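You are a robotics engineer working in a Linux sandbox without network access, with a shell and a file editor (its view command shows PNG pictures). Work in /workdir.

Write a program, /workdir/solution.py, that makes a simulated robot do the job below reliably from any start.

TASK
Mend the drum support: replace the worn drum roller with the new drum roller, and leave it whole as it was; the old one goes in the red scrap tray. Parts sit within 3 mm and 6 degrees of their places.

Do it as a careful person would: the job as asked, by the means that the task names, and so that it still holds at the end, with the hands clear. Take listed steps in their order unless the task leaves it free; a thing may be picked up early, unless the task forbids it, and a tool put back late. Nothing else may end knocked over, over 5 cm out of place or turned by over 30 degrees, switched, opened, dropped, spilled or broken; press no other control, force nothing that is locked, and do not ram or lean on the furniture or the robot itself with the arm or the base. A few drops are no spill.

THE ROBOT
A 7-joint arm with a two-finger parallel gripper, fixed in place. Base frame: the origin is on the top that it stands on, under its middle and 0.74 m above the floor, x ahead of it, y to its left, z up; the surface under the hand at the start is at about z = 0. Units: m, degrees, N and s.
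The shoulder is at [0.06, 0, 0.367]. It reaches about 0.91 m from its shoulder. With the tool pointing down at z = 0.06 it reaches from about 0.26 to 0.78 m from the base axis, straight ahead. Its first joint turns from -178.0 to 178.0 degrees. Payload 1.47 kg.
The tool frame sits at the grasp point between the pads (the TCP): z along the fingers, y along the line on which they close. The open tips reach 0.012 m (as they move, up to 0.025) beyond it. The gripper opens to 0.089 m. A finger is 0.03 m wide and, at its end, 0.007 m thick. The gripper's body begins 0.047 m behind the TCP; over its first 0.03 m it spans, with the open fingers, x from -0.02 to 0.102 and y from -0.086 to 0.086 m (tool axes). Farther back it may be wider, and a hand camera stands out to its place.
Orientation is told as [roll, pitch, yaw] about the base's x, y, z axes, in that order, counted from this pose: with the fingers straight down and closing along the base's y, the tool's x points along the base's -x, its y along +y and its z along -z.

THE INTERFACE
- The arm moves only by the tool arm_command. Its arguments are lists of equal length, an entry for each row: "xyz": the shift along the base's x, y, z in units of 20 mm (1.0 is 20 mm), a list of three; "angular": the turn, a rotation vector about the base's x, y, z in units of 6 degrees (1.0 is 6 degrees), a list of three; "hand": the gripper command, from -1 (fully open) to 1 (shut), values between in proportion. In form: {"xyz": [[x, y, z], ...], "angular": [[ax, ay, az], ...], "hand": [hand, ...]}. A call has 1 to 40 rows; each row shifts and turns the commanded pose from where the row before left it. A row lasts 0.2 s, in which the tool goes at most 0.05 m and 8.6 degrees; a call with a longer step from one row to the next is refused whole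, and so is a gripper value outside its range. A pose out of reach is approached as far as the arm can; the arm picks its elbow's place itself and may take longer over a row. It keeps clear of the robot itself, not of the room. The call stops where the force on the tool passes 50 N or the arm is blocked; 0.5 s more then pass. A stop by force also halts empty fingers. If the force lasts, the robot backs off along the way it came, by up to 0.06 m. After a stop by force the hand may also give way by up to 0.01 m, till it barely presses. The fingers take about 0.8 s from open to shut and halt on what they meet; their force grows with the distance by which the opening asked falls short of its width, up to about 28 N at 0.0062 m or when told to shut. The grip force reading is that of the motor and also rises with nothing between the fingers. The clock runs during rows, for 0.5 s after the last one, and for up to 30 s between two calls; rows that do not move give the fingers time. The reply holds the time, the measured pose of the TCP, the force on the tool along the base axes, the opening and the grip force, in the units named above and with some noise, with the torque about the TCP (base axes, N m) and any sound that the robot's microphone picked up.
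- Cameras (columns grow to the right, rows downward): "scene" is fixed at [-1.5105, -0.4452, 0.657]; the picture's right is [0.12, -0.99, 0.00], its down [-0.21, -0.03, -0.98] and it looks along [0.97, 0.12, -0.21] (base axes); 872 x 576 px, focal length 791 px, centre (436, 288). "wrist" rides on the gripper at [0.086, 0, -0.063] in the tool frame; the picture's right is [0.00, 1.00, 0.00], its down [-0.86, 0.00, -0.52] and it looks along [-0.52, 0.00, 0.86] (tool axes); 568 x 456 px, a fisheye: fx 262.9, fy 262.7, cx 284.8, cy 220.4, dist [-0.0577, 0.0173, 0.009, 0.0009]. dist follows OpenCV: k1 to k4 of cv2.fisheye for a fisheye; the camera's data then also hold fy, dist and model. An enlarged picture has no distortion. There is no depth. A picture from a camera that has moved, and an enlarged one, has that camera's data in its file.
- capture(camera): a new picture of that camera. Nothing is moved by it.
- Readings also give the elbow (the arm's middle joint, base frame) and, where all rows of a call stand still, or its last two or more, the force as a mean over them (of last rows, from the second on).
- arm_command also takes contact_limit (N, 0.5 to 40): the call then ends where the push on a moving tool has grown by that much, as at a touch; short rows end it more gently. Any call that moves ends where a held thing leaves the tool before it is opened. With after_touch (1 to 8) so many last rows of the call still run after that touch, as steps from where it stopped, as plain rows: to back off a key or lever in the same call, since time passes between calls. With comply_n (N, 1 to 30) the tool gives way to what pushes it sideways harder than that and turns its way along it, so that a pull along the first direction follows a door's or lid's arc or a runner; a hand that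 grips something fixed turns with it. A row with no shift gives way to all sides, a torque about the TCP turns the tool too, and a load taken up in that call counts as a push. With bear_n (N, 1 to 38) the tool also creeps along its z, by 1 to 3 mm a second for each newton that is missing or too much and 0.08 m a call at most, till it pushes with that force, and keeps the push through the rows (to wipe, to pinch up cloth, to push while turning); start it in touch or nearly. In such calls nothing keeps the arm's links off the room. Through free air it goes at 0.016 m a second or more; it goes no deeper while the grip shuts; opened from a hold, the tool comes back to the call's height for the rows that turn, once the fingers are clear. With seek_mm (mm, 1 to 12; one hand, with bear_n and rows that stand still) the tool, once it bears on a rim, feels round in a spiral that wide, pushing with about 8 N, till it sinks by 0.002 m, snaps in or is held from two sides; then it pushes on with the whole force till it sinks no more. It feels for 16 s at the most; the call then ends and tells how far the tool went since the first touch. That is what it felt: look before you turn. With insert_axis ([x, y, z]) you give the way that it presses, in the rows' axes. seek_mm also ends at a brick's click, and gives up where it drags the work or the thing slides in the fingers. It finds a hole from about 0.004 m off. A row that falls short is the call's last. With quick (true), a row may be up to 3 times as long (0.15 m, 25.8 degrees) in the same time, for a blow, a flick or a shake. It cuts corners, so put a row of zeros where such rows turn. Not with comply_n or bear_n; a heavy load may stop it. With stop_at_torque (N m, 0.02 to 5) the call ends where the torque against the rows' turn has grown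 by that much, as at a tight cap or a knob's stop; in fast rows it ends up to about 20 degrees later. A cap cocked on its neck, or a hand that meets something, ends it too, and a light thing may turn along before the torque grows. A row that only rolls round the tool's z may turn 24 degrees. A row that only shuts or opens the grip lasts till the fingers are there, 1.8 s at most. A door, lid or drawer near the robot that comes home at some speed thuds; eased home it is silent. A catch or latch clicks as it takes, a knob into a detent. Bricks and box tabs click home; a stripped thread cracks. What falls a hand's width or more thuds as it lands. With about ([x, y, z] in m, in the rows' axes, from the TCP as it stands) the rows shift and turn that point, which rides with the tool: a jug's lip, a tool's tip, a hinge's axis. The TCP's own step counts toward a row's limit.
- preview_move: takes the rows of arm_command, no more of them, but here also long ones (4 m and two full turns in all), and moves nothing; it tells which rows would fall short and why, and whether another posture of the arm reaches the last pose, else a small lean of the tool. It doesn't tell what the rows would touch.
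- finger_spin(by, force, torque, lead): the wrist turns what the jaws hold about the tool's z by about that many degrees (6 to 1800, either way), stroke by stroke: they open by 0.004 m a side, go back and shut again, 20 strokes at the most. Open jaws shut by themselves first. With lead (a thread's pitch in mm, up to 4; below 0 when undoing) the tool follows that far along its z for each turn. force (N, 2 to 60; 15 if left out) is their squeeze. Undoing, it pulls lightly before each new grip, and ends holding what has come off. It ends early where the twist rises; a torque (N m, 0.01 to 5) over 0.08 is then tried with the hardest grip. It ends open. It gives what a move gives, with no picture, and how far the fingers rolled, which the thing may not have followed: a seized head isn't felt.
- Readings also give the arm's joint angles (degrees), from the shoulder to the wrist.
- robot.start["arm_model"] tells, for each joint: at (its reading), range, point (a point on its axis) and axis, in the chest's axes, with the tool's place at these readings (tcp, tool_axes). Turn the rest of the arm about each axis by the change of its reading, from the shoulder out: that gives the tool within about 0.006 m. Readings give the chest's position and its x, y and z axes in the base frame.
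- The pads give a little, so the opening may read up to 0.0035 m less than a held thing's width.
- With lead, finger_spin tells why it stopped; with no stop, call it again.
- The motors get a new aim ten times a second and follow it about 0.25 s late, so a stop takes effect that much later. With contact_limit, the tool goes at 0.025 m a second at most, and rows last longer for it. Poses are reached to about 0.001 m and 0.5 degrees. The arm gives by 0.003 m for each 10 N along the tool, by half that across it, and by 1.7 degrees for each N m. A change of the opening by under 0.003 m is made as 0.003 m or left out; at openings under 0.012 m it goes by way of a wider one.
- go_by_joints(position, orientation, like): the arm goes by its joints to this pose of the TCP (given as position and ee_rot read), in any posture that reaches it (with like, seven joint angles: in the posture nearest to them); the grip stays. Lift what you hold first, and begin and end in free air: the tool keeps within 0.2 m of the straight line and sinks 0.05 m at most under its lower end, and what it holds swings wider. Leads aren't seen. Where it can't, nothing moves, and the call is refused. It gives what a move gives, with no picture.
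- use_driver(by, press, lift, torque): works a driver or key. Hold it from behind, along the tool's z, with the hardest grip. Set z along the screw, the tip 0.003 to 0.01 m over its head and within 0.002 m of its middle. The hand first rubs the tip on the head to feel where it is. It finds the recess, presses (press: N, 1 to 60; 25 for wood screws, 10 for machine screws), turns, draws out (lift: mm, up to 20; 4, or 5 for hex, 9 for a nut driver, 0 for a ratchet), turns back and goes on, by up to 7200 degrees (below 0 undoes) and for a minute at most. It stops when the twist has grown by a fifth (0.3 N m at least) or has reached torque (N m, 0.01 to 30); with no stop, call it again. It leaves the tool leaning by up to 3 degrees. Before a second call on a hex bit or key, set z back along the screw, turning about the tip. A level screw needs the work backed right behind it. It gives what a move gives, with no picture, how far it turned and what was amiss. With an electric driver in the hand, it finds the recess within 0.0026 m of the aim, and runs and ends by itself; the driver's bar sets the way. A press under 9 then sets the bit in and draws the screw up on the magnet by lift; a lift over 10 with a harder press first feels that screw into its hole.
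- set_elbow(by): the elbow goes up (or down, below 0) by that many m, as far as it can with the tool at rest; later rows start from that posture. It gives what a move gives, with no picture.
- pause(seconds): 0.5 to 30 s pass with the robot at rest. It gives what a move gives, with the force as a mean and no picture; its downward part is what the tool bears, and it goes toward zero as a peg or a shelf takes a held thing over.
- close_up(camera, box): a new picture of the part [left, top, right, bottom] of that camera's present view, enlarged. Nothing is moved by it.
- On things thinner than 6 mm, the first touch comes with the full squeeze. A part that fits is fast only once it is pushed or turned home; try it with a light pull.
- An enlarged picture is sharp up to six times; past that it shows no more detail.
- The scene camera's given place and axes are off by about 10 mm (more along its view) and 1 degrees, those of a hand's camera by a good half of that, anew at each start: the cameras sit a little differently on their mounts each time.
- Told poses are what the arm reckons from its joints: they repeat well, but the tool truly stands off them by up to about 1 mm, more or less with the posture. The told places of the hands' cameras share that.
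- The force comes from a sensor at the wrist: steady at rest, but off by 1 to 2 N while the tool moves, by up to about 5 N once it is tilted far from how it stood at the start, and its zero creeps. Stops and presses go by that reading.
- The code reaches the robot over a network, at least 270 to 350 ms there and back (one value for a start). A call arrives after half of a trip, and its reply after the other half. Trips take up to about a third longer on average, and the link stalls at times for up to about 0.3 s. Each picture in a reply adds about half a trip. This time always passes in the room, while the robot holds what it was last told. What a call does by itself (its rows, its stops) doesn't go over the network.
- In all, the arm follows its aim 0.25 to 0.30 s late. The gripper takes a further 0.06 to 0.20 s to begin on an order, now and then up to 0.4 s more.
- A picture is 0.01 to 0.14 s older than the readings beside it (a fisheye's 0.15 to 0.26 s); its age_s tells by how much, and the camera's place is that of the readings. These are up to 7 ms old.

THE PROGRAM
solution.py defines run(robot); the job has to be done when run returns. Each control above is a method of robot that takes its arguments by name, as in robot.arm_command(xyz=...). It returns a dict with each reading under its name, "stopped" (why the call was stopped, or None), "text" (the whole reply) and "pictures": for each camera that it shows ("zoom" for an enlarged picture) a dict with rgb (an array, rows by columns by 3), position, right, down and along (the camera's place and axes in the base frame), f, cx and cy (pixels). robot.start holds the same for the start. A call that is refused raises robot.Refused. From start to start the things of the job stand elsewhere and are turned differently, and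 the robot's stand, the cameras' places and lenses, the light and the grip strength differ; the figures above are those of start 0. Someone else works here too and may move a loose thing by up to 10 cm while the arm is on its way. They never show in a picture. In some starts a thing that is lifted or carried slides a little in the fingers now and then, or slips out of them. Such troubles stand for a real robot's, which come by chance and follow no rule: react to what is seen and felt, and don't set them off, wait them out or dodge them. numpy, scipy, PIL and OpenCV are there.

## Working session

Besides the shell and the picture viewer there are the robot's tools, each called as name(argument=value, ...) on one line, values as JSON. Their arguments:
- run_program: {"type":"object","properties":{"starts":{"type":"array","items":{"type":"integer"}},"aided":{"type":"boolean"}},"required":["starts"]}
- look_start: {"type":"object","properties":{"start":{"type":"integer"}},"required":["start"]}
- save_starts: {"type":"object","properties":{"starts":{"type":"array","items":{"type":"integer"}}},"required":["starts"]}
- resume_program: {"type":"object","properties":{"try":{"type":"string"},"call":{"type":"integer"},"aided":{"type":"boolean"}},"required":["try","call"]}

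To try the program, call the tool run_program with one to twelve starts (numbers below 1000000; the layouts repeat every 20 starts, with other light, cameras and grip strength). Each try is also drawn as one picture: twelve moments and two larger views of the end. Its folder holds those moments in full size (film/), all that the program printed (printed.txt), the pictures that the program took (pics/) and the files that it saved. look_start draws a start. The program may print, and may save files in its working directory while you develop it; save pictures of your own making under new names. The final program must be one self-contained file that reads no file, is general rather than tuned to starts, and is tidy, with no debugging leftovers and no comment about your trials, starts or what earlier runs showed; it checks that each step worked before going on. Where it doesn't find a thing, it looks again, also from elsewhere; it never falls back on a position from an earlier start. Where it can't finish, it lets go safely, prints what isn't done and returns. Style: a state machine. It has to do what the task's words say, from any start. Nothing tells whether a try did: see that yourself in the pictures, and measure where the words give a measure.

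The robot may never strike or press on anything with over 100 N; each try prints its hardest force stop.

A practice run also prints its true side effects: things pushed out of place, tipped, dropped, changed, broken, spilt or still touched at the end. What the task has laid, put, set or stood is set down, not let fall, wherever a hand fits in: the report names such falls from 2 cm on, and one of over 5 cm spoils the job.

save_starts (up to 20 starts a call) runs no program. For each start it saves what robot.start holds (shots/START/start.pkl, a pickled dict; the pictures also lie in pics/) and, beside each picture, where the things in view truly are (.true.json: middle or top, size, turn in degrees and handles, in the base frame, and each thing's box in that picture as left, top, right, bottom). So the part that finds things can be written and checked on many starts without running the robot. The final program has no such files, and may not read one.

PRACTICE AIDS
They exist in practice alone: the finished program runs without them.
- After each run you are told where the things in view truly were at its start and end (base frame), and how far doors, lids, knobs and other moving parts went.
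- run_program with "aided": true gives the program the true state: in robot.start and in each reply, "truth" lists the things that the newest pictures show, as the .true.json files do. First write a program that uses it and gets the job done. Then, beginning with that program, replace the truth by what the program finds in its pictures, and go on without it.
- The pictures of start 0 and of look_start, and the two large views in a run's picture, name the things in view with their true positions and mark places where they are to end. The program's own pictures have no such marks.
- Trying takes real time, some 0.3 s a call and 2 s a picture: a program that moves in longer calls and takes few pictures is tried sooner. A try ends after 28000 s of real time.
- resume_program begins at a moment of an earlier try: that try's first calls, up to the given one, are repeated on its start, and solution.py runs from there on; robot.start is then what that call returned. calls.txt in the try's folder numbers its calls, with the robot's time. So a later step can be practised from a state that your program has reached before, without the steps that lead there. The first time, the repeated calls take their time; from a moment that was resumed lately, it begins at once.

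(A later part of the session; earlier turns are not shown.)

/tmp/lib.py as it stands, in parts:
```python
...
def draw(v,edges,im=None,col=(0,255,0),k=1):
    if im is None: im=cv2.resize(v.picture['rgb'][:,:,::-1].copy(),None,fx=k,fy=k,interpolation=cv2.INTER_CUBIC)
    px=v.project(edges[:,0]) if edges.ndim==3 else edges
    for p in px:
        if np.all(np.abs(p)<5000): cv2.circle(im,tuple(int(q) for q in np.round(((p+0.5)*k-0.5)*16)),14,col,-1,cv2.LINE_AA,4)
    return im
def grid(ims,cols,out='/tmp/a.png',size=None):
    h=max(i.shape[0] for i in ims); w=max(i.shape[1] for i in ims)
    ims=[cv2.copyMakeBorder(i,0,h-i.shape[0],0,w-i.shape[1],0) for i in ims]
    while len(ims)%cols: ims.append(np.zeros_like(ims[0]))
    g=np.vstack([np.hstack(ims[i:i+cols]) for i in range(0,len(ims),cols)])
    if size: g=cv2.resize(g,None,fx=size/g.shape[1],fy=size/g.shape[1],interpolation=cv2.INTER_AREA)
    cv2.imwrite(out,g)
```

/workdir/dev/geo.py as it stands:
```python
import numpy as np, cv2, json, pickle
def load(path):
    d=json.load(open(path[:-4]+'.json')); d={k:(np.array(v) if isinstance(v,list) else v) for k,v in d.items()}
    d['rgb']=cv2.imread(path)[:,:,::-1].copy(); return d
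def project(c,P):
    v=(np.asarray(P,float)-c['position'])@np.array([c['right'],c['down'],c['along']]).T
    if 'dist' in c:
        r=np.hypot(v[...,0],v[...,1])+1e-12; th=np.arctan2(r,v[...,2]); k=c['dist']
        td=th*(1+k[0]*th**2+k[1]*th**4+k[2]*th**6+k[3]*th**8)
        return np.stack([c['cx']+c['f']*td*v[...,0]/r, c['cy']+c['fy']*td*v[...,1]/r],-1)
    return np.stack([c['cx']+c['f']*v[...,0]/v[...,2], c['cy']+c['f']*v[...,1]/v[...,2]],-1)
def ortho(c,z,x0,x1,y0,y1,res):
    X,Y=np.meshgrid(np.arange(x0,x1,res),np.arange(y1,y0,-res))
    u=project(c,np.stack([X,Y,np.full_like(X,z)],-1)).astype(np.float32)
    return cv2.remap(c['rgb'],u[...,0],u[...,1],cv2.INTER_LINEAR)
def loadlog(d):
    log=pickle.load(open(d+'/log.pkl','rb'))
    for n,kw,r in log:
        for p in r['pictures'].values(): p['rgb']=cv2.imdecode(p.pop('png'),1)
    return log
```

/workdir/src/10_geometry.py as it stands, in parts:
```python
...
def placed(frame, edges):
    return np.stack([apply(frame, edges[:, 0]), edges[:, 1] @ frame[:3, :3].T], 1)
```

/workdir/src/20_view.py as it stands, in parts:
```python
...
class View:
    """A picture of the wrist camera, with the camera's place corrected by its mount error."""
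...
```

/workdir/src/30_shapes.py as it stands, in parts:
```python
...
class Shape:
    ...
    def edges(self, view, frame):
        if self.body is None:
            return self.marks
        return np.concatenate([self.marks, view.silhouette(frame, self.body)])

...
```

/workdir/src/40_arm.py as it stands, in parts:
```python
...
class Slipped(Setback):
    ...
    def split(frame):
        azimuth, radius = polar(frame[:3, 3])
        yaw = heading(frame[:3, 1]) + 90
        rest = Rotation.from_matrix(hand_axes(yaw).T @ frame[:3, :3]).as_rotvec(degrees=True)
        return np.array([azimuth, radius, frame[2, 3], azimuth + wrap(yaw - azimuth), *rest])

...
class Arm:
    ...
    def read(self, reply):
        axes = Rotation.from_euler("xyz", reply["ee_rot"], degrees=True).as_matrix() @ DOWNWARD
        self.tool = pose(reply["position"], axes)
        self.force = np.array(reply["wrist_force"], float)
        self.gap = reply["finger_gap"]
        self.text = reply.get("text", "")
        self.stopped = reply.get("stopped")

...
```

View /workdir/runs/009_start2/film.png

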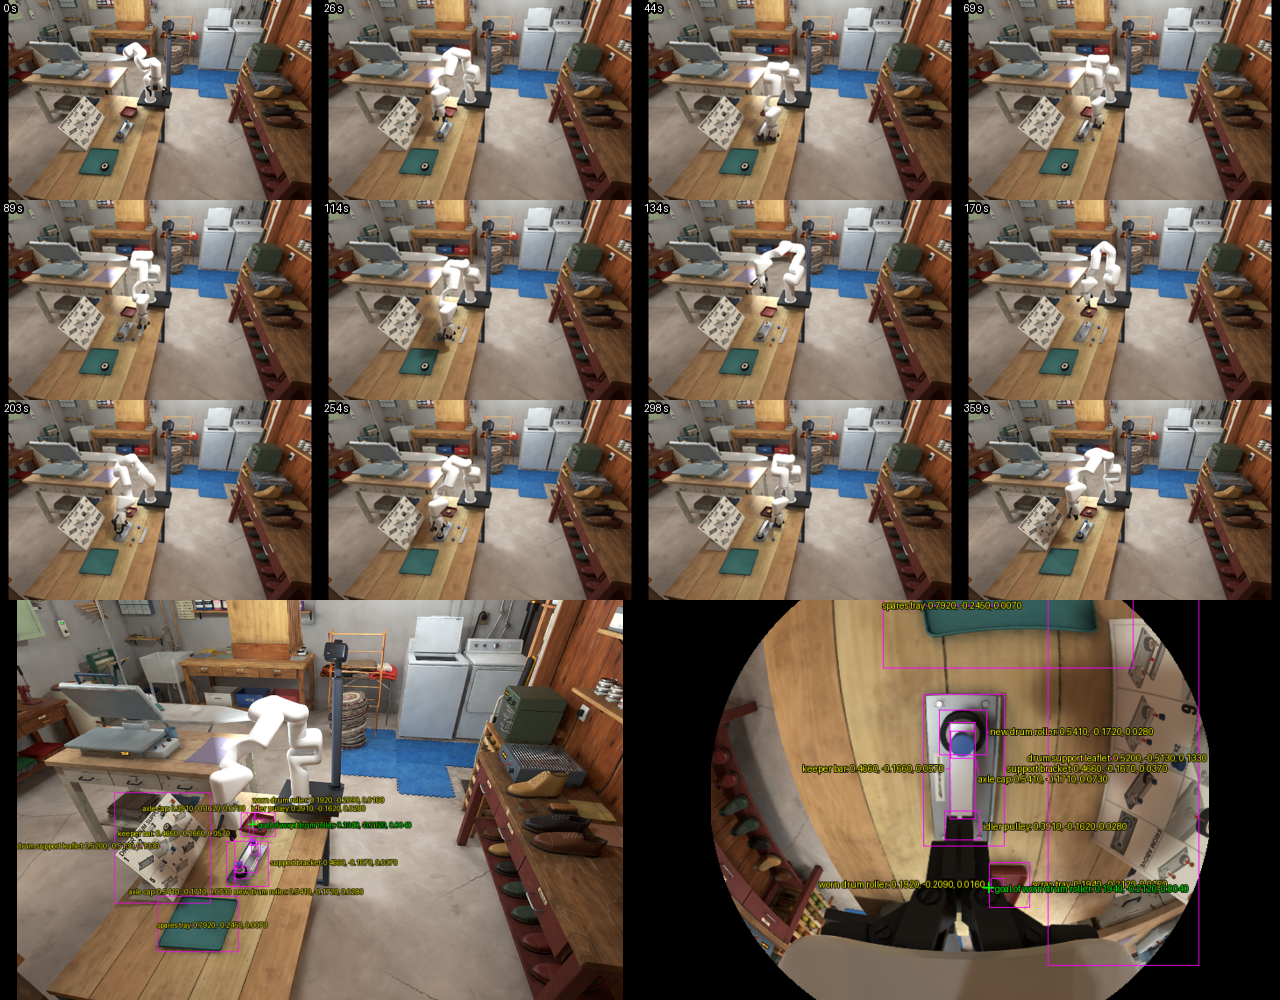

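```bash
cd /workdir; cat >> /tmp/lib.py <<'E'
def fits_of(run):
    d=glob.glob(f'/workdir/runs/{run}')[0]; log=loadlog(d); F=pickle.load(open(d+'/fits.pkl','rb'))
    for f in F:
        ps=log[f['i']][2]['pictures']; f['picture']=ps.get('zoom',ps.get('wrist')); f['run']=d.split('/')[-1]
    return F,log
def view_of(f): return View(f['picture'],f['tool'],f['mount'])
def show(f,k=1):
    v=view_of(f); sh=globals()[f['shape']]
    im=draw(v,placed(f['pose'],sh.edges(v,f['pose'])),k=k)
    cv2.putText(im,'%s %d %s %.2f'%(f['run'],f['i'],'/'.join(f['by'][:2]),f['q']),(5,20),0,0.6,(0,255,255),2); return im
E
cat > /tmp/t9.py <<'E'
exec(open('/tmp/lib.py').read())
F,log=fits_of('009_start2')
sel={}
for f in F:
    if f['shape'] in ('SPACER','WORN_ROLLER','NEW_ROLLER','TRAY') and (f['i'] not in sel or f['q']>sel[f['i']]['q']): sel[f['i']]=f
ims=[show(f) for f in sel.values()]
print(len(ims)); grid(ims[:16],4,size=2000)
import json
for f in glob.glob('/workdir/shots/2/pics/*.true.json')[:1]:
    for t in json.load(open(f)): print(t['name'],t['size'],t.get('foot_top_z'))
E
python /tmp/t9.py; grep -h -o "'name': 'axle spacer'[^}]*" -r runs/*/printed.txt | head -2
```

```text
15Traceback (most recent call last):
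  File "/tmp/t9.py", line 10, in <module>
    for t in json.load(open(f)): print(t['name'],t['size'],t.get('foot_top_z'))
                                       ~^^^^^^^^
TypeError: string indices must be integers, not 'str'
```

View /tmp/a.png

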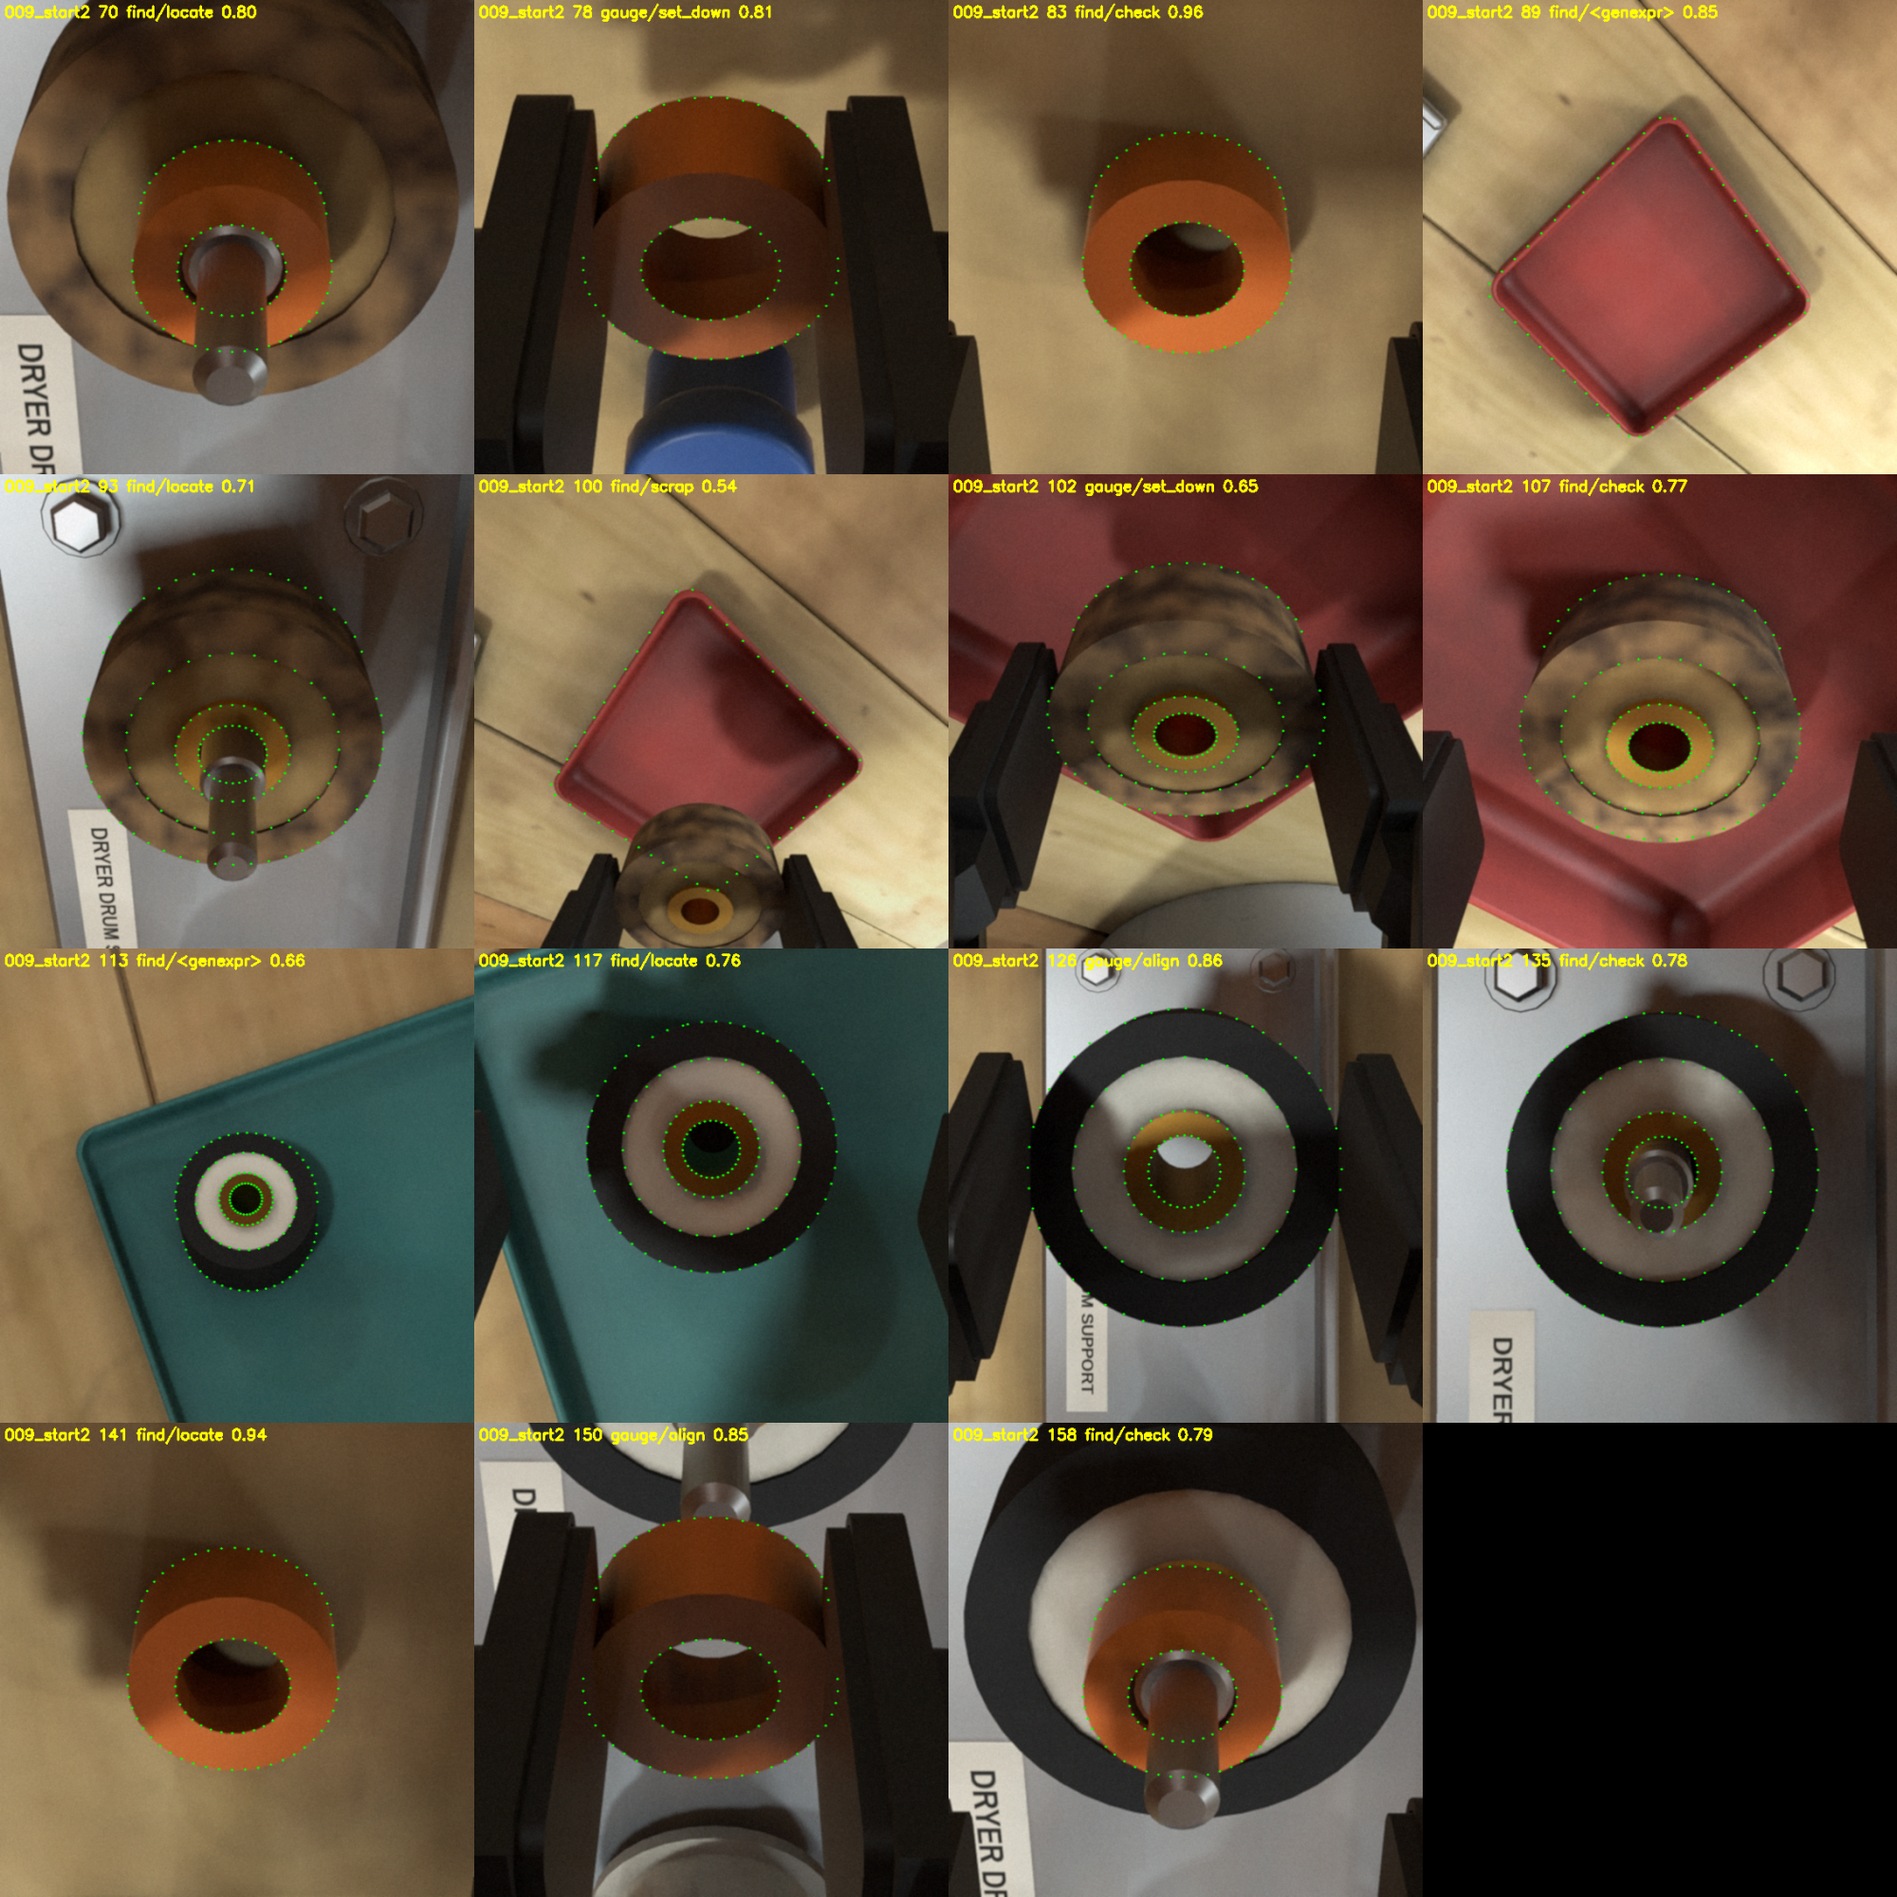

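run_program(starts=[21,23,24,25,26,27,28,29,30,31])

```text
start 21: the program ran to its end; ended at 355 s after 235 calls; force stops 0; side effects: none; picture: runs/010_start21/film.png
truly, at the start (base frame, m): support bracket middle [0.22, -0.383, 0.037], turned 128.0 degrees; new drum roller middle [0.492, -0.616, 0.016], turned 135.0 degrees; idler pulley middle [0.174, -0.324, 0.028], turned 128.0 degrees; keeper bar middle [0.22, -0.383, 0.057], turned 128.0 degrees; axle spacer middle [0.266, -0.443, 0.046], turned 128.0 degrees; axle cap middle [0.266, -0.443, 0.073], turned 128.0 degrees; axle cap middle [0.174, -0.324, 0.073], turned 128.0 degrees; worn drum roller middle [0.266, -0.443, 0.028], turned 128.0 degrees
truly, at the end (base frame, m): support bracket middle [0.22, -0.383, 0.037], turned 128.0 degrees; new drum roller middle [0.266, -0.442, 0.028], turned 139.0 degrees; idler pulley middle [0.174, -0.323, 0.028], turned 128.0 degrees; keeper bar middle [0.221, -0.383, 0.057], turned 128.0 degrees; axle cap middle [0.266, -0.442, 0.073], turned 128.0 degrees; axle cap middle [0.174, -0.323, 0.073], turned 133.0 degrees; worn drum roller middle [0.066, -0.228, 0.016], turned 92.0 degrees; red scrap tray top [0.065, -0.205, 0.004], turned 131.0 degrees; drum support leaflet middle [0.032, -0.617, 0.133], turned 139.0 degrees; spares tray middle [0.414, -0.623, 0.007], turned 135.0 degrees; scrap tray middle [0.065, -0.205, 0.015], turned 131.0 degrees
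truly, parts that move: brown mailing carton back top flap turns from 90 (shut) to 0 (open) degrees: 0 at the start, 0 to 0 on the way, 0 at the end; brown mailing carton back wall turns from 90 (shut) to 0 (open) degrees: 178 at the start, 178 to 178 on the way, 178 at the end; brown mailing carton right bottom flap turns from 90 (shut) to 0 (open) degrees: -0 at the start, -0 to -0 on the way, -0 at the end; brown mailing carton back bottom flap turns from 90 (shut) to 0 (open) degrees: 0 at the start, 0 to 0 on the way, 0 at the end; brown mailing carton left wall turns from 90 (shut) to 0 (open) degrees: 2 at the start, 2 to 2 on the way, 2 at the end; brown mailing carton left top flap turns from 90 (shut) to 0 (open) degrees: 0 at the start, 0 to 0 on the way, 0 at the end
The roller is replaced.

start 23: the program ran to its end; ended at 414 s after 258 calls; force stops 0; side effects: none; picture: runs/010_start23/film.png
truly, at the start (base frame, m): support bracket middle [0.447, 0.16, 0.037], turned -153.0 degrees; new drum roller middle [0.684, 0.421, 0.016], turned -134.0 degrees; idler pulley middle [0.38, 0.126, 0.028], turned -153.0 degrees; keeper bar middle [0.447, 0.16, 0.057], turned -153.0 degrees; axle cap middle [0.513, 0.194, 0.073], turned -153.0 degrees; axle cap middle [0.38, 0.126, 0.073], turned -153.0 degrees; worn drum roller middle [0.513, 0.194, 0.028], turned -153.0 degrees; red scrap tray top [0.283, -0.009, 0.004], turned -141.0 degrees; drum support leaflet middle [0.701, -0.006, 0.133], turned -133.0 degrees; scrap tray middle [0.283, -0.009, 0.015], turned -141.0 degrees
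truly, at the end (base frame, m): support bracket middle [0.447, 0.16, 0.037], turned -153.0 degrees; new drum roller middle [0.513, 0.195, 0.028], turned -164.0 degrees; idler pulley middle [0.38, 0.125, 0.028], turned -153.0 degrees; keeper bar middle [0.446, 0.159, 0.057], turned -153.0 degrees; axle cap middle [0.513, 0.194, 0.073], turned -159.0 degrees; axle cap middle [0.38, 0.125, 0.073], turned -157.0 degrees; worn drum roller middle [0.299, -0.01, 0.016], turned 178.0 degrees; red scrap tray top [0.282, -0.009, 0.004], turned -141.0 degrees; drum support leaflet middle [0.701, -0.006, 0.133], turned -133.0 degrees; spares tray middle [0.692, 0.344, 0.007], turned -134.0 degrees; scrap tray middle [0.282, -0.009, 0.015], turned -141.0 degrees
truly, parts that move: brown mailing carton back top flap turns from 90 (shut) to 0 (open) degrees: 0 at the start, 0 to 0 on the way, 0 at the end; brown mailing carton back wall turns from 90 (shut) to 0 (open) degrees: 178 at the start, 178 to 178 on the way, 178 at the end; brown mailing carton right bottom flap turns from 90 (shut) to 0 (open) degrees: -0 at the start, -0 to -0 on the way, -0 at the end; brown mailing carton back bottom flap turns from 90 (shut) to 0 (open) degrees: 0 at the start, 0 to 0 on the way, 0 at the end; brown mailing carton left wall turns from 90 (shut) to 0 (open) degrees: 2 at the start, 2 to 2 on the way, 2 at the end; brown mailing carton left top flap turns from 90 (shut) to 0 (open) degrees: 0 at the start, 0 to 0 on the way, 0 at the end; brown mailing carton front bottom flap turns from 90 (shut) to 0 (open) degrees: 0 at the start, 0 to 0 on the way, 0 at the end
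new roller, align: it slipped out of the fingers
cap of the pulley's axle, locate: it is not where it was expected
The roller is replaced.

start 24: the program ran to its end; ended at 530 s after 329 calls; force stops 0; side effects: none; picture: runs/010_start24/film.png
truly, at the start (base frame, m): support bracket middle [0.457, 0.272, 0.037], turned -135.0 degrees; new drum roller middle [0.684, 0.484, 0.016], turned -137.0 degrees; idler pulley middle [0.404, 0.22, 0.028], turned -135.0 degrees; keeper bar middle [0.457, 0.272, 0.057], turned -135.0 degrees; axle cap middle [0.511, 0.325, 0.073], turned -135.0 degrees; axle cap middle [0.404, 0.22, 0.073], turned -135.0 degrees; worn drum roller middle [0.511, 0.325, 0.028], turned -135.0 degrees; red scrap tray top [0.253, 0.023, 0.004], turned -116.0 degrees; drum support leaflet middle [0.703, 0.068, 0.133], turned -134.0 degrees; scrap tray middle [0.253, 0.023, 0.015], turned -116.0 degrees
truly, at the end (base frame, m): support bracket middle [0.47, 0.288, 0.037], turned -135.0 degrees; new drum roller middle [0.523, 0.341, 0.028], turned -125.0 degrees; idler pulley middle [0.417, 0.235, 0.028], turned -135.0 degrees; keeper bar middle [0.47, 0.288, 0.057], turned -135.0 degrees; axle cap middle [0.523, 0.341, 0.073], turned -138.0 degrees; axle cap middle [0.417, 0.235, 0.073], turned -135.0 degrees; worn drum roller middle [0.275, 0.027, 0.016], turned -173.0 degrees; red scrap tray top [0.253, 0.023, 0.004], turned -116.0 degrees; spares tray middle [0.689, 0.405, 0.007], turned -138.0 degrees; drum support leaflet middle [0.703, 0.068, 0.133], turned -134.0 degrees
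new roller, locate: it is not where it was expected
cap of the roller's axle, check: it is not where it was put
cap of the roller's axle, lift: it does not come off
cap of the roller's axle, lift: it does not come off
cap of the roller's axle, lift: it does not come off
cap of the roller's axle, lift: it does not come off
cap of the roller's axle, lift: it does not come off
Not done: fit the cap of the roller's axle

start 25: the program ran to its end; ended at 404 s after 243 calls; force stops 0; side effects: none; picture: runs/010_start25/film.png
truly, at the start (base frame, m): support bracket middle [0.368, 0.223, 0.037], turned 12.0 degrees; idler pulley middle [0.441, 0.238, 0.028], turned 12.0 degrees; keeper bar middle [0.368, 0.223, 0.057], turned 12.0 degrees; axle cap middle [0.295, 0.208, 0.073], turned 12.0 degrees; axle cap middle [0.441, 0.238, 0.073], turned 12.0 degrees; worn drum roller middle [0.295, 0.208, 0.028], turned 12.0 degrees; red scrap tray top [0.656, 0.27, 0.004], turned 27.0 degrees; scrap tray middle [0.656, 0.27, 0.015], turned 27.0 degrees
truly, at the end (base frame, m): support bracket middle [0.368, 0.223, 0.037], turned 12.0 degrees; new drum roller middle [0.294, 0.207, 0.028], turned -83.0 degrees; idler pulley middle [0.441, 0.238, 0.028], turned 12.0 degrees; keeper bar middle [0.369, 0.223, 0.057], turned 11.0 degrees; axle cap middle [0.294, 0.208, 0.073], turned 12.0 degrees; axle cap middle [0.441, 0.238, 0.073], turned 11.0 degrees; spares tray middle [0.062, 0.297, 0.007], turned -6.0 degrees; drum support leaflet middle [0.347, 0.554, 0.133], turned -3.0 degrees; scrap tray middle [0.656, 0.27, 0.015], turned 27.0 degrees
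keeper bar, lift: it slipped out of the fingers
The roller is replaced.

start 26: the program ran to its end; ended at 159 s after 97 calls; force stops 0; side effects: none; picture: runs/010_start26/film.png
truly, at the start (base frame, m): support bracket middle [0.468, -0.239, 0.037], turned 156.0 degrees; new drum roller middle [0.794, -0.243, 0.016], turned 180.0 degrees; idler pulley middle [0.399, -0.208, 0.028], turned 156.0 degrees; keeper bar middle [0.468, -0.239, 0.057], turned 156.0 degrees; axle cap middle [0.536, -0.269, 0.073], turned 156.0 degrees; axle cap middle [0.399, -0.208, 0.073], turned 156.0 degrees; worn drum roller middle [0.536, -0.269, 0.028], turned 156.0 degrees; red scrap tray top [0.178, -0.272, 0.004], turned 176.0 degrees; scrap tray middle [0.178, -0.272, 0.015], turned 176.0 degrees; drum support leaflet middle [0.495, -0.545, 0.133], turned 179.0 degrees
truly, at the end (base frame, m): support bracket middle [0.468, -0.239, 0.037], turned 156.0 degrees; new drum roller middle [0.794, -0.243, 0.016], turned 180.0 degrees; idler pulley middle [0.399, -0.209, 0.028], turned 156.0 degrees; keeper bar middle [0.55, -0.062, 0.005], turned 152.0 degrees; axle spacer middle [0.536, -0.269, 0.046], turned 156.0 degrees; axle spacer middle [0.399, -0.209, 0.046], turned 156.0 degrees; axle cap middle [0.64, -0.046, 0.01], turned 144.0 degrees; axle cap middle [0.447, -0.099, 0.01], turned 156.0 degrees; worn drum roller middle [0.536, -0.269, 0.028], turned 156.0 degrees; red scrap tray top [0.178, -0.272, 0.004], turned 176.0 degrees; spares tray middle [0.743, -0.303, 0.007], turned 180.0 degrees
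keeper bar, park: it slipped out of the fingers
keeper bar, park: it did not come to rest where it should
keeper bar, park: it did not come to rest where it should
keeper bar, park: it did not come to rest where it should
keeper bar, park: it did not come to rest where it should
keeper bar, park: it did not come to rest where it should
Not done: take off the keeper bar
Not done: take off the spacer
Not done: scrap the worn roller
Not done: fit the new roller
Not done: fit the spacer
Not done: fit the keeper bar
Not done: fit the cap of the pulley's axle
Not done: fit the cap of the roller's axle

start 27: the program ran to its end; ended at 406 s after 237 calls; force stops 0; side effects: none; picture: runs/010_start27/film.png
truly, at the start (base frame, m): support bracket middle [0.4, 0.145, 0.037], turned -121.0 degrees; new drum roller middle [0.65, 0.395, 0.016], turned -134.0 degrees; idler pulley middle [0.361, 0.081, 0.028], turned -121.0 degrees; keeper bar middle [0.4, 0.145, 0.057], turned -121.0 degrees; axle cap middle [0.438, 0.21, 0.073], turned -121.0 degrees; axle cap middle [0.361, 0.081, 0.073], turned -121.0 degrees; worn drum roller middle [0.438, 0.21, 0.028], turned -121.0 degrees; red scrap tray top [0.243, -0.043, 0.004], turned -121.0 degrees; drum support leaflet middle [0.671, -0.019, 0.133], turned -135.0 degrees; scrap tray middle [0.243, -0.043, 0.015], turned -121.0 degrees
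truly, at the end (base frame, m): support bracket middle [0.398, 0.146, 0.037], turned -121.0 degrees; new drum roller middle [0.436, 0.211, 0.028], turned -111.0 degrees; idler pulley middle [0.36, 0.081, 0.028], turned -121.0 degrees; keeper bar middle [0.398, 0.146, 0.057], turned -121.0 degrees; axle cap middle [0.436, 0.21, 0.073], turned -120.0 degrees; axle cap middle [0.36, 0.081, 0.073], turned -118.0 degrees; worn drum roller middle [0.262, -0.05, 0.016], turned 172.0 degrees; red scrap tray top [0.243, -0.043, 0.004], turned -121.0 degrees; spares tray middle [0.658, 0.317, 0.007], turned -135.0 degrees; drum support leaflet middle [0.671, -0.019, 0.133], turned -135.0 degrees; scrap tray middle [0.243, -0.043, 0.015], turned -121.0 degrees
truly, parts that move: brown mailing carton back wall turns from 90 (shut) to 0 (open) degrees: 178 at the start, 178 to 178 on the way, 178 at the end
The roller is replaced.

start 28: the program ran to its end; ended at 480 s after 293 calls; force stops 0; side effects: none; picture: runs/010_start28/film.png
truly, at the start (base frame, m): support bracket middle [0.481, 0.221, 0.037], turned -3.0 degrees; new drum roller middle [0.101, 0.24, 0.016], turned 6.0 degrees; idler pulley middle [0.556, 0.218, 0.028], turned -3.0 degrees; keeper bar middle [0.481, 0.221, 0.057], turned -3.0 degrees; axle cap middle [0.406, 0.225, 0.073], turned -3.0 degrees; axle cap middle [0.556, 0.218, 0.073], turned -3.0 degrees; worn drum roller middle [0.406, 0.225, 0.028], turned -3.0 degrees; red scrap tray top [0.703, 0.266, 0.004], turned -4.0 degrees; drum support leaflet middle [0.421, 0.571, 0.133], turned -4.0 degrees; spares tray middle [0.144, 0.306, 0.007], turned 6.0 degrees
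truly, at the end (base frame, m): support bracket middle [0.497, 0.215, 0.037], turned -4.0 degrees; new drum roller middle [0.422, 0.221, 0.028], turned -89.0 degrees; idler pulley middle [0.571, 0.21, 0.028], turned -4.0 degrees; keeper bar middle [0.497, 0.215, 0.057], turned -4.0 degrees; axle cap middle [0.401, 0.103, 0.01], turned 6.0 degrees; axle cap middle [0.572, 0.21, 0.073], turned -5.0 degrees; worn drum roller middle [0.689, 0.256, 0.016], turned 22.0 degrees; red scrap tray top [0.703, 0.266, 0.004], turned -4.0 degrees; scrap tray middle [0.703, 0.266, 0.015], turned -4.0 degrees; drum support leaflet middle [0.421, 0.571, 0.133], turned -4.0 degrees; red tape gun middle [0.554, 0.185, -0.181], turned 0.0 degrees
truly, parts that move: brown mailing carton back wall turns from 90 (shut) to 0 (open) degrees: 178 at the start, 178 to 178 on the way, 178 at the end; brown mailing carton right bottom flap turns from 90 (shut) to 0 (open) degrees: -0 at the start, -0 to -0 on the way, -0 at the end; brown mailing carton back bottom flap turns from 90 (shut) to 0 (open) degrees: 0 at the start, 0 to 0 on the way, 0 at the end; brown mailing carton front bottom flap turns from 90 (shut) to 0 (open) degrees: 0 at the start, 0 to 0 on the way, 0 at the end; brown mailing carton left wall turns from 90 (shut) to 0 (open) degrees: 2 at the start, 2 to 2 on the way, 2 at the end; brown mailing carton left bottom flap turns from 90 (shut) to 0 (open) degrees: 0 at the start, 0 to 0 on the way, 0 at the end
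cap of the pulley's axle, check: it is not where it was put
cap of the pulley's axle, lift: it does not come off
cap of the pulley's axle, lift: it does not come off
cap of the pulley's axle, lift: it does not come off
cap of the pulley's axle, lift: it does not come off
cap of the pulley's axle, lift: it does not come off
Not done: fit the cap of the pulley's axle
Not done: fit the cap of the roller's axle

start 29: the program ran to its end; ended at 404 s after 233 calls; force stops 0; side effects: none; picture: runs/010_start29/film.png
truly, at the start (base frame, m): support bracket middle [0.354, 0.224, 0.037], turned -3.0 degrees; new drum roller middle [0.014, 0.243, 0.016], turned 6.0 degrees; idler pulley middle [0.429, 0.221, 0.028], turned -3.0 degrees; keeper bar middle [0.354, 0.224, 0.057], turned -3.0 degrees; axle cap middle [0.279, 0.227, 0.073], turned -3.0 degrees; axle cap middle [0.429, 0.221, 0.073], turned -3.0 degrees; worn drum roller middle [0.279, 0.227, 0.028], turned -3.0 degrees; red scrap tray top [0.634, 0.251, 0.004], turned -7.0 degrees; drum support leaflet middle [0.333, 0.554, 0.133], turned 0.0 degrees; spares tray middle [0.057, 0.308, 0.007], turned 6.0 degrees
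truly, at the end (base frame, m): support bracket middle [0.353, 0.222, 0.037], turned -3.0 degrees; new drum roller middle [0.278, 0.225, 0.028], turned -84.0 degrees; idler pulley middle [0.427, 0.218, 0.028], turned -3.0 degrees; keeper bar middle [0.352, 0.222, 0.057], turned -3.0 degrees; axle cap middle [0.278, 0.226, 0.073], turned -3.0 degrees; axle cap middle [0.428, 0.218, 0.073], turned -2.0 degrees; spares tray middle [0.057, 0.308, 0.007], turned 6.0 degrees; drum support leaflet middle [0.333, 0.554, 0.133], turned 0.0 degrees; scrap tray middle [0.634, 0.251, 0.015], turned -7.0 degrees
truly, parts that move: brown mailing carton back wall turns from 90 (shut) to 0 (open) degrees: 178 at the start, 178 to 178 on the way, 178 at the end; brown mailing carton back bottom flap turns from 90 (shut) to 0 (open) degrees: 0 at the start, 0 to 0 on the way, 0 at the end
The roller is replaced.

start 30: the program ran to its end; ended at 74 s after 45 calls; force stops 5, the hardest at 75 N; side effects: none; picture: runs/010_start30/film.png
truly, at the start (base frame, m): support bracket middle [0.38, 0.278, 0.037], turned -142.0 degrees; new drum roller middle [0.655, 0.534, 0.016], turned -128.0 degrees; idler pulley middle [0.321, 0.232, 0.028], turned -142.0 degrees; keeper bar middle [0.38, 0.278, 0.057], turned -142.0 degrees; axle cap middle [0.44, 0.324, 0.073], turned -142.0 degrees; axle cap middle [0.321, 0.232, 0.073], turned -142.0 degrees; worn drum roller middle [0.44, 0.324, 0.028], turned -142.0 degrees; red scrap tray top [0.225, 0.081, 0.004], turned -105.0 degrees; drum support leaflet middle [0.681, 0.102, 0.133], turned -136.0 degrees; scrap tray middle [0.225, 0.081, 0.015], turned -105.0 degrees
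truly, at the end (base frame, m): support bracket middle [0.38, 0.278, 0.037], turned -142.0 degrees; new drum roller middle [0.655, 0.534, 0.016], turned -128.0 degrees; idler pulley middle [0.321, 0.232, 0.028], turned -142.0 degrees; keeper bar middle [0.38, 0.278, 0.057], turned -142.0 degrees; axle spacer middle [0.439, 0.324, 0.046], turned -142.0 degrees; axle spacer middle [0.321, 0.232, 0.046], turned -142.0 degrees; axle cap middle [0.128, 0.33, 0.01], turned -117.0 degrees; axle cap middle [0.321, 0.232, 0.073], turned -142.0 degrees; worn drum roller middle [0.439, 0.324, 0.028], turned -142.0 degrees; red scrap tray top [0.225, 0.081, 0.004], turned -105.0 degrees; drum support leaflet middle [0.709, 0.094, 0.133], turned -140.0 degrees
truly, parts that move: brown mailing carton right bottom flap turns from 90 (shut) to 0 (open) degrees: -0 at the start, -0 to -0 on the way, -0 at the end; brown mailing carton back bottom flap turns from 90 (shut) to 0 (open) degrees: 0 at the start, 0 to 0 on the way, 0 at the end
cap of the roller's axle, park: it slipped out of the fingers
cap of the roller's axle, locate: the arm was stopped: stopped in row 6: the force on the tool passed its limit at 74 N (the readings are from after the stop); the commanded pose is now the measured one
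cap of the roller's axle, locate: the arm was stopped: stopped in row 3: the force on the tool passed its limit at 75 N (the readings are from after the stop); the commanded pose is now the measured one
cap of the roller's axle, locate: the arm was stopped: stopped in row 3: the force on the tool passed its limit at 61 N (the readings are from after the stop); the commanded pose is now the measured one
cap of the roller's axle, locate: the arm was stopped: stopped in row 3: the force on the tool passed its limit at 62 N (the readings are from after the stop); the commanded pose is now the measured one
cap of the roller's axle, locate: the arm was stopped: stopped in row 3: the force on the tool passed its limit at 65 N (the readings are from after the stop); the commanded pose is now the measured one
Not done: take off the cap of the roller's axle
Not done: take off the cap of the pulley's axle
Not done: take off the keeper bar
Not done: take off the spacer
Not done: scrap the worn roller
Not done: fit the new roller
Not done: fit the spacer
Not done: fit the keeper bar
Not done: fit the cap of the pulley's axle
Not done: fit the cap of the roller's axle

start 31: the program ran to its end; ended at 461 s after 264 calls; force stops 0; side effects: none; picture: runs/010_start31/film.png
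truly, at the start (base frame, m): support bracket middle [0.508, -0.042, 0.037], turned 151.0 degrees; new drum roller middle [0.841, -0.036, 0.016], turned -178.0 degrees; idler pulley middle [0.443, -0.006, 0.028], turned 151.0 degrees; keeper bar middle [0.508, -0.042, 0.057], turned 151.0 degrees; axle spacer middle [0.574, -0.079, 0.046], turned 151.0 degrees; axle spacer middle [0.443, -0.006, 0.046], turned 151.0 degrees; axle cap middle [0.574, -0.079, 0.073], turned 151.0 degrees; axle cap middle [0.443, -0.006, 0.073], turned 151.0 degrees; worn drum roller middle [0.574, -0.079, 0.028], turned 151.0 degrees; red scrap tray top [0.269, -0.051, 0.004], turned 178.0 degrees; scrap tray middle [0.269, -0.051, 0.015], turned 178.0 degrees
truly, at the end (base frame, m): support bracket middle [0.508, -0.043, 0.037], turned 151.0 degrees; new drum roller middle [0.573, -0.079, 0.028], turned 155.0 degrees; idler pulley middle [0.442, -0.006, 0.028], turned 151.0 degrees; keeper bar middle [0.508, -0.043, 0.057], turned 151.0 degrees; axle spacer middle [0.572, -0.08, 0.046], turned 150.0 degrees; axle spacer middle [0.442, -0.006, 0.046], turned 150.0 degrees; axle cap middle [0.573, -0.08, 0.073], turned 151.0 degrees; axle cap middle [0.442, -0.006, 0.073], turned 150.0 degrees; worn drum roller middle [0.293, -0.055, 0.016], turned 163.0 degrees; red scrap tray top [0.269, -0.051, 0.004], turned 178.0 degrees; drum support leaflet middle [0.539, -0.367, 0.133], turned -178.0 degrees; spares tray middle [0.793, -0.097, 0.007], turned -178.0 degrees; scrap tray middle [0.269, -0.051, 0.015], turned 178.0 degrees
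keeper bar, lift: it slipped out of the fingers
keeper bar, locate: it is not where it was expected
keeper bar, align: it slipped out of the fingers
The roller is replaced.
```

```bash
cd /workdir; sh() { sed -e "s/cap of the roller's axle/capA/; s/cap of the pulley's axle/capB/" | cut -c1-170; }; echo 24; grep -n -E "tug cap|!!|check cap|press|search" runs/010_start24/notes.txt | sh | head -42; echo 26; tail -n +14 runs/010_start26/notes.txt | sh | head -24; echo 30; tail -n +5 runs/010_start30/notes.txt | sh | head -12
```

```text
24
7:21 tug capA [2.5, 2.8, -12.2] 0
8:23 tug capA [-0.1, -0.1, -0.2] 1
11:32 check capA [0.4, -0.3, 0.7] [0.0, 0.0, 0.0] 0.9776
14:41 tug capB [0.1, -0.1, -0.4] 1
17:50 check capB [-0.2, -0.0, 0.5] [-0.0, -0.0, -0.0] 0.9362
30:92 search 0.14 [253.0, 23.3, 2.0] [0.0, 0.0, -26.4] 0.8077
35:107 search 0.14 [253.9, 24.4, 0.2] [0.0, 0.0, -26.4] 0.6637
40:123 search 0.058 [681.6, 482.2, 9.8] [0.0, 0.0, 0.0] 0.8699
42:127 !! new roller, locate: it is not where it was expected
43:133 search 0.058 [723.5, 406.7, 10.3] [0.0, 0.0, 0.0] 0.8562
75:208 tug capB [0.4, -0.4, -0.4] 0
80:217 press capB True 8.371e-05 [0.5, -0.6, 0.5]
81:220 check capB [0.6, -0.1, 0.8] [0.0, 0.0, -0.0] 0.8163
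84:229 tug capA [0.2, -0.5, -0.3] 0
89:238 press capA False 0.001666 [-0.1, -0.9, 1.2]
90:242 press2 capA True [-11.8, -9.5, 29.3]
91:244 check capA [12.7, 3.6, 2.9] [0.0, 0.0, 0.0] 0.2342
92:244 !! capA, check: it is not where it was put
93:249 search 0.026 [510.5, 324.4, 64.1] [0.0, 0.0, 0.0] 0.9865
96:257 tug capA [2.8, 2.4, -12.3] 0
97:259 tug capA [-1.6, -2.5, -14.8] 0
98:261 tug capA [-1.9, -2.8, -15.8] 0
99:263 !! capA, lift: it does not come off
103:274 tug capA [2.3, 2.4, -12.4] 0
104:276 tug capA [-1.9, -2.2, -15.1] 0
105:278 tug capA [-2.0, -2.7, -15.8] 0
106:280 !! capA, lift: it does not come off
109:289 tug capA [2.5, 2.7, -12.4] 0
110:291 tug capA [-1.7, -2.4, -15.2] 0
111:293 tug capA [-1.6, -2.8, -15.6] 0
112:295 !! capA, lift: it does not come off
116:306 tug capA [2.4, 2.3, -12.6] 0
117:308 tug capA [-1.9, -2.3, -15.3] 0
118:310 tug capA [-1.4, -2.0, -15.1] 0
119:312 !! capA, lift: it does not come off
123:323 tug capA [3.0, 3.0, -12.2] 0
124:325 tug capA [-1.8, -2.4, -15.5] 0
125:327 tug capA [-1.5, -3.0, -15.4] 0
126:329 !! capA, lift: it does not come off
127:329 !! Not done: fit the capA
26
43 gauge capB [-0.1, -0.4, -0.5] [0.0, 0.9, 0.0] 0.8901 0.8901 0.8672
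45 down capB 0.0003835 True
48 check capB [0.0, 0.4, 0.9] [-0.0, 0.0, -0.0] 0.9299
53 locate keeper bar [-0.7, -0.1, -0.0] [0.0, 0.0, -0.1] 0.7371
56 grasp keeper bar 0.0281 [-0.2, -0.1, 0.0]
57 tug keeper bar [-0.1, -0.1, -1.5] 0
59 !! keeper bar, park: it slipped out of the fingers
64 search 0.028 [509.7, -163.5, 0.4] [0.0, 0.0, -10.3] 0.9365
68 locate keeper bar [0.5, 0.3, 0.3] [0.0, 0.0, 0.1] 0.8301
71 grasp keeper bar 0.0281 [-0.4, -0.1, 0.2]
72 tug keeper bar [-0.2, -0.4, -1.1] 0
76 gauge keeper bar [-0.3, -0.4, -0.3] [-0.2, -0.5, 0.0] 0.7638 0.7638 0.756
77 down keeper bar 0.02015 stopped in row 5: the force on the tool changed by as much as was asked; the commanded pose now lies on the row's line, as far along as the too
77 !! keeper bar, park: it did not come to rest where it should
80 gauge keeper bar [-0.6, 0.6, -0.7] [0.2, -1.4, 0.0] 0.7847 0.7847 0.7889
81 down keeper bar 0.01898 stopped in row 4: the force on the tool changed by as much as was asked; the commanded pose now lies on the row's line, as far along as the too
81 !! keeper bar, park: it did not come to rest where it should
84 gauge keeper bar [0.6, -0.6, 0.2] [0.5, -1.1, 0.0] 0.8029 0.8029 0.8072
85 down keeper bar 0.01909 stopped in row 4: the force on the tool changed by as much as was asked; the commanded pose now lies on the row's line, as far along as the too
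85 !! keeper bar, park: it did not come to rest where it should
88 gauge keeper bar [0.4, 0.1, 0.5] [0.2, -0.7, -0.0] 0.8195 0.8195 0.8194
89 down keeper bar 0.01936 stopped in row 4: the force on the tool changed by as much as was asked; the commanded pose now lies on the row's line, as far along as the too
89 !! keeper bar, park: it did not come to rest where it should
92 gauge keeper bar [0.1, 0.3, -0.4] [0.3, -1.1, 0.1] 0.7849 0.7849 0.7847
30
17 locate capA [0.4, 0.2, 0.9] [0.0, 0.0, -0.0] 0.7981
20 grasp capA 0.0256 [1.5, -1.8, 0.7]
21 tug capA [0.1, 0.4, 0.2] 1
24 !! capA, park: it slipped out of the fingers
30 search 0.026 [720.7, 72.4, 44.0] [0.0, 0.0, 0.0] 1
33 !! capA, locate: the arm was stopped: stopped in row 6: the force on the tool passed its limit at 74 N (the readings are from after the stop); the commanded pose is no
36 !! capA, locate: the arm was stopped: stopped in row 3: the force on the tool passed its limit at 75 N (the readings are from after the stop); the commanded pose is no
39 !! capA, locate: the arm was stopped: stopped in row 3: the force on the tool passed its limit at 61 N (the readings are from after the stop); the commanded pose is no
42 !! capA, locate: the arm was stopped: stopped in row 3: the force on the tool passed its limit at 62 N (the readings are from after the stop); the commanded pose is no
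45 !! capA, locate: the arm was stopped: stopped in row 3: the force on the tool passed its limit at 65 N (the readings are from after the stop); the commanded pose is no
45 !! Not done: take off the capA
45 !! Not done: take off the capB
```

```bash
cd /workdir; cat > /tmp/calls.py <<'E'
import sys,pickle,numpy as np,glob
d=glob.glob('/workdir/runs/'+sys.argv[1])[0]; log=pickle.load(open(d+'/log.pkl','rb'))
skip=('clock','position','ee_rot','wrist_force','moment','finger_gap','finger_force','joint angles','elbow','chest position','chest axes',"joints allow a turn about the tool's z of",'mean force')
for i in range(int(sys.argv[2]),min(len(log),int(sys.argv[3])+1)):
    n,kw,r=log[i]
    ex=' | '.join(l[:110] for l in r['text'].split('\n') if l.split(':')[0] not in skip and 'f, cx' not in l)
    if 'position' in r:
        print(i,n[:3],len(kw.get('xyz',[])),{k:v for k,v in kw.items() if k not in('xyz','angular','hand','position','orientation','like')} or '',r['clock'],np.round(np.array(r['position'])*1000,1).tolist(),list(r['ee_rot']),'F',list(r['wrist_force']),'gap',r['finger_gap'],r['finger_force'],np.round(r['joint angles']).astype(int).tolist() if len(sys.argv)>4 else '',ex)
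    else: print(i,n,ex[:150])
E
python /tmp/calls.py 010_start30 18 42 j
```

```text
18 arm 7 {'contact_limit': 6} 34.3 [438.8, 324.4, 91.4] [0.0, -0.3, -142.2] F [-0.2, 0.1, 0.2] gap 0.0482 0.1 [41, 29, -1, 122, 1, 30, 2] 
19 arm 1  35.8 [439.3, 323.5, 91.1] [0.1, -0.2, -142.3] F [1.5, -1.8, 0.7] gap 0.0256 27.9 [41, 29, -1, 122, 1, 30, 2] 
20 arm 3  37.3 [438.9, 324.3, 103.0] [0.0, -0.2, -142.2] F [0.1, 0.4, 0.2] gap 0.0256 27.6 [41, 27, -1, 122, 1, 31, 2] heard: pop
21 arm 1  38.4 [438.5, 324.5, 118.1] [0.0, -0.2, -142.2] F [-0.1, 0.5, 0.2] gap 0.0256 28.1 [41, 25, -1, 122, 1, 33, 2] 
22 arm 4  40.1 [366.0, 417.9, 117.5] [0.1, -0.2, -142.3] F [0.3, 0.1, 0.4] gap 0.0256 2.4 [52, 28, 2, 117, -1, 35, 17] 
23 arm 4  41.1 [365.5, 418.4, 110.6] [0.0, -0.2, -142.2] F [-0.1, 0.4, 0.2] gap 0.0 17.3 [52, 29, 2, 117, -1, 34, 17] stopped in row 1: the held thing left the tool; the commanded pose is now the measured one
24 arm 1  42.2 [365.5, 418.4, 114.3] [0.0, -0.2, -142.2] F [-0.2, 0.1, 0.0] gap 0.0 16.9 [52, 28, 2, 117, -1, 35, 17] 
25 arm 1  43.9 [365.6, 418.5, 114.1] [0.0, -0.2, -142.2] F [0.0, 0.3, 0.1] gap 0.0479 0.0 [52, 28, 2, 117, -1, 35, 17] 
26 arm 7  47.0 [365.4, 418.8, 329.0] [0.0, -0.3, -142.2] F [0.0, 0.4, 0.5] gap 0.0479 0.0 [51, 9, 4, 105, -1, 66, 16] 
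27 arm 5  49.8 [354.1, 402.0, 330.2] [0.2, 13.5, -126.2] F [0.2, 0.3, 0.3] gap 0.0479 0.0 [50, -4, 4, 125, 0, 46, 0] 
28 capture taken
29 close_up 
30 preview_move every row is in reach
31 arm 17  56.1 [720.0, 71.9, 331.0] [-0.5, 0.0, -141.8] F [-0.3, 0.2, 0.2] gap 0.0479 0.1 [13, 44, -13, 54, 10, 84, -36] 
32 arm 9  58.2 [725.1, 74.3, 218.4] [0.3, 0.5, -142.2] F [-0.7, 0.4, 2.8] gap 0.0482 0.0 [14, 46, -12, 68, 10, 66, -36] stops so far: 1, the hardest at 74 N | stopped in row 6: the force on the tool passed its limit at 74 N (the readings are from after the stop); the c
33 arm 1  59.8 [725.2, 74.3, 218.4] [0.5, 0.6, -142.2] F [-0.8, 0.1, 3.3] gap 0.0482 0.1 [14, 46, -12, 69, 10, 65, -36] stops so far: 1, the hardest at 74 N
34 preview_move every row is in reach
35 arm 4  61.8 [733.2, 74.4, 218.5] [2.7, 2.5, -142.1] F [-1.9, -0.4, 4.5] gap 0.049 1.4 [14, 46, -12, 70, 9, 61, -36] stops so far: 2, the hardest at 75 N | stopped in row 3: the force on the tool passed its limit at 75 N (the readings are from after the stop); the c
36 arm 1  62.9 [733.5, 74.5, 218.5] [2.7, 2.7, -142.1] F [-2.7, 0.1, 5.5] gap 0.049 1.5 [14, 45, -12, 71, 9, 61, -36] stops so far: 2, the hardest at 75 N
37 preview_move every row is in reach
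38 arm 4  64.9 [738.3, 74.4, 218.6] [3.5, 3.7, -141.8] F [-1.1, 0.2, 5.7] gap 0.0493 2.6 [14, 45, -12, 71, 8, 59, -36] stops so far: 3, the hardest at 75 N | stopped in row 3: the force on the tool passed its limit at 61 N (the readings are from after the stop); the c
39 arm 1  67.0 [737.4, 75.8, 220.4] [1.6, 4.0, -141.5] F [-2.5, 1.1, 5.7] gap 0.0457 16.6 [13, 46, -10, 70, 10, 61, -37] stops so far: 3, the hardest at 75 N | stopped in row 1: the held thing left the tool; the commanded pose is now the measured one
40 preview_move every row is in reach
41 arm 4  68.8 [739.1, 73.2, 219.0] [3.4, 4.2, -141.9] F [-2.7, 0.0, 5.5] gap 0.049 3.0 [14, 45, -11, 72, 8, 59, -36] stops so far: 4, the hardest at 75 N | stopped in row 3: the force on the tool passed its limit at 62 N (the readings are from after the stop); the c
42 arm 1  70.0 [739.3, 73.2, 219.0] [3.4, 4.3, -141.9] F [-2.6, -0.1, 5.6] gap 0.049 3.0 [14, 45, -11, 72, 8, 59, -36] stops so far: 4, the hardest at 75 N
```

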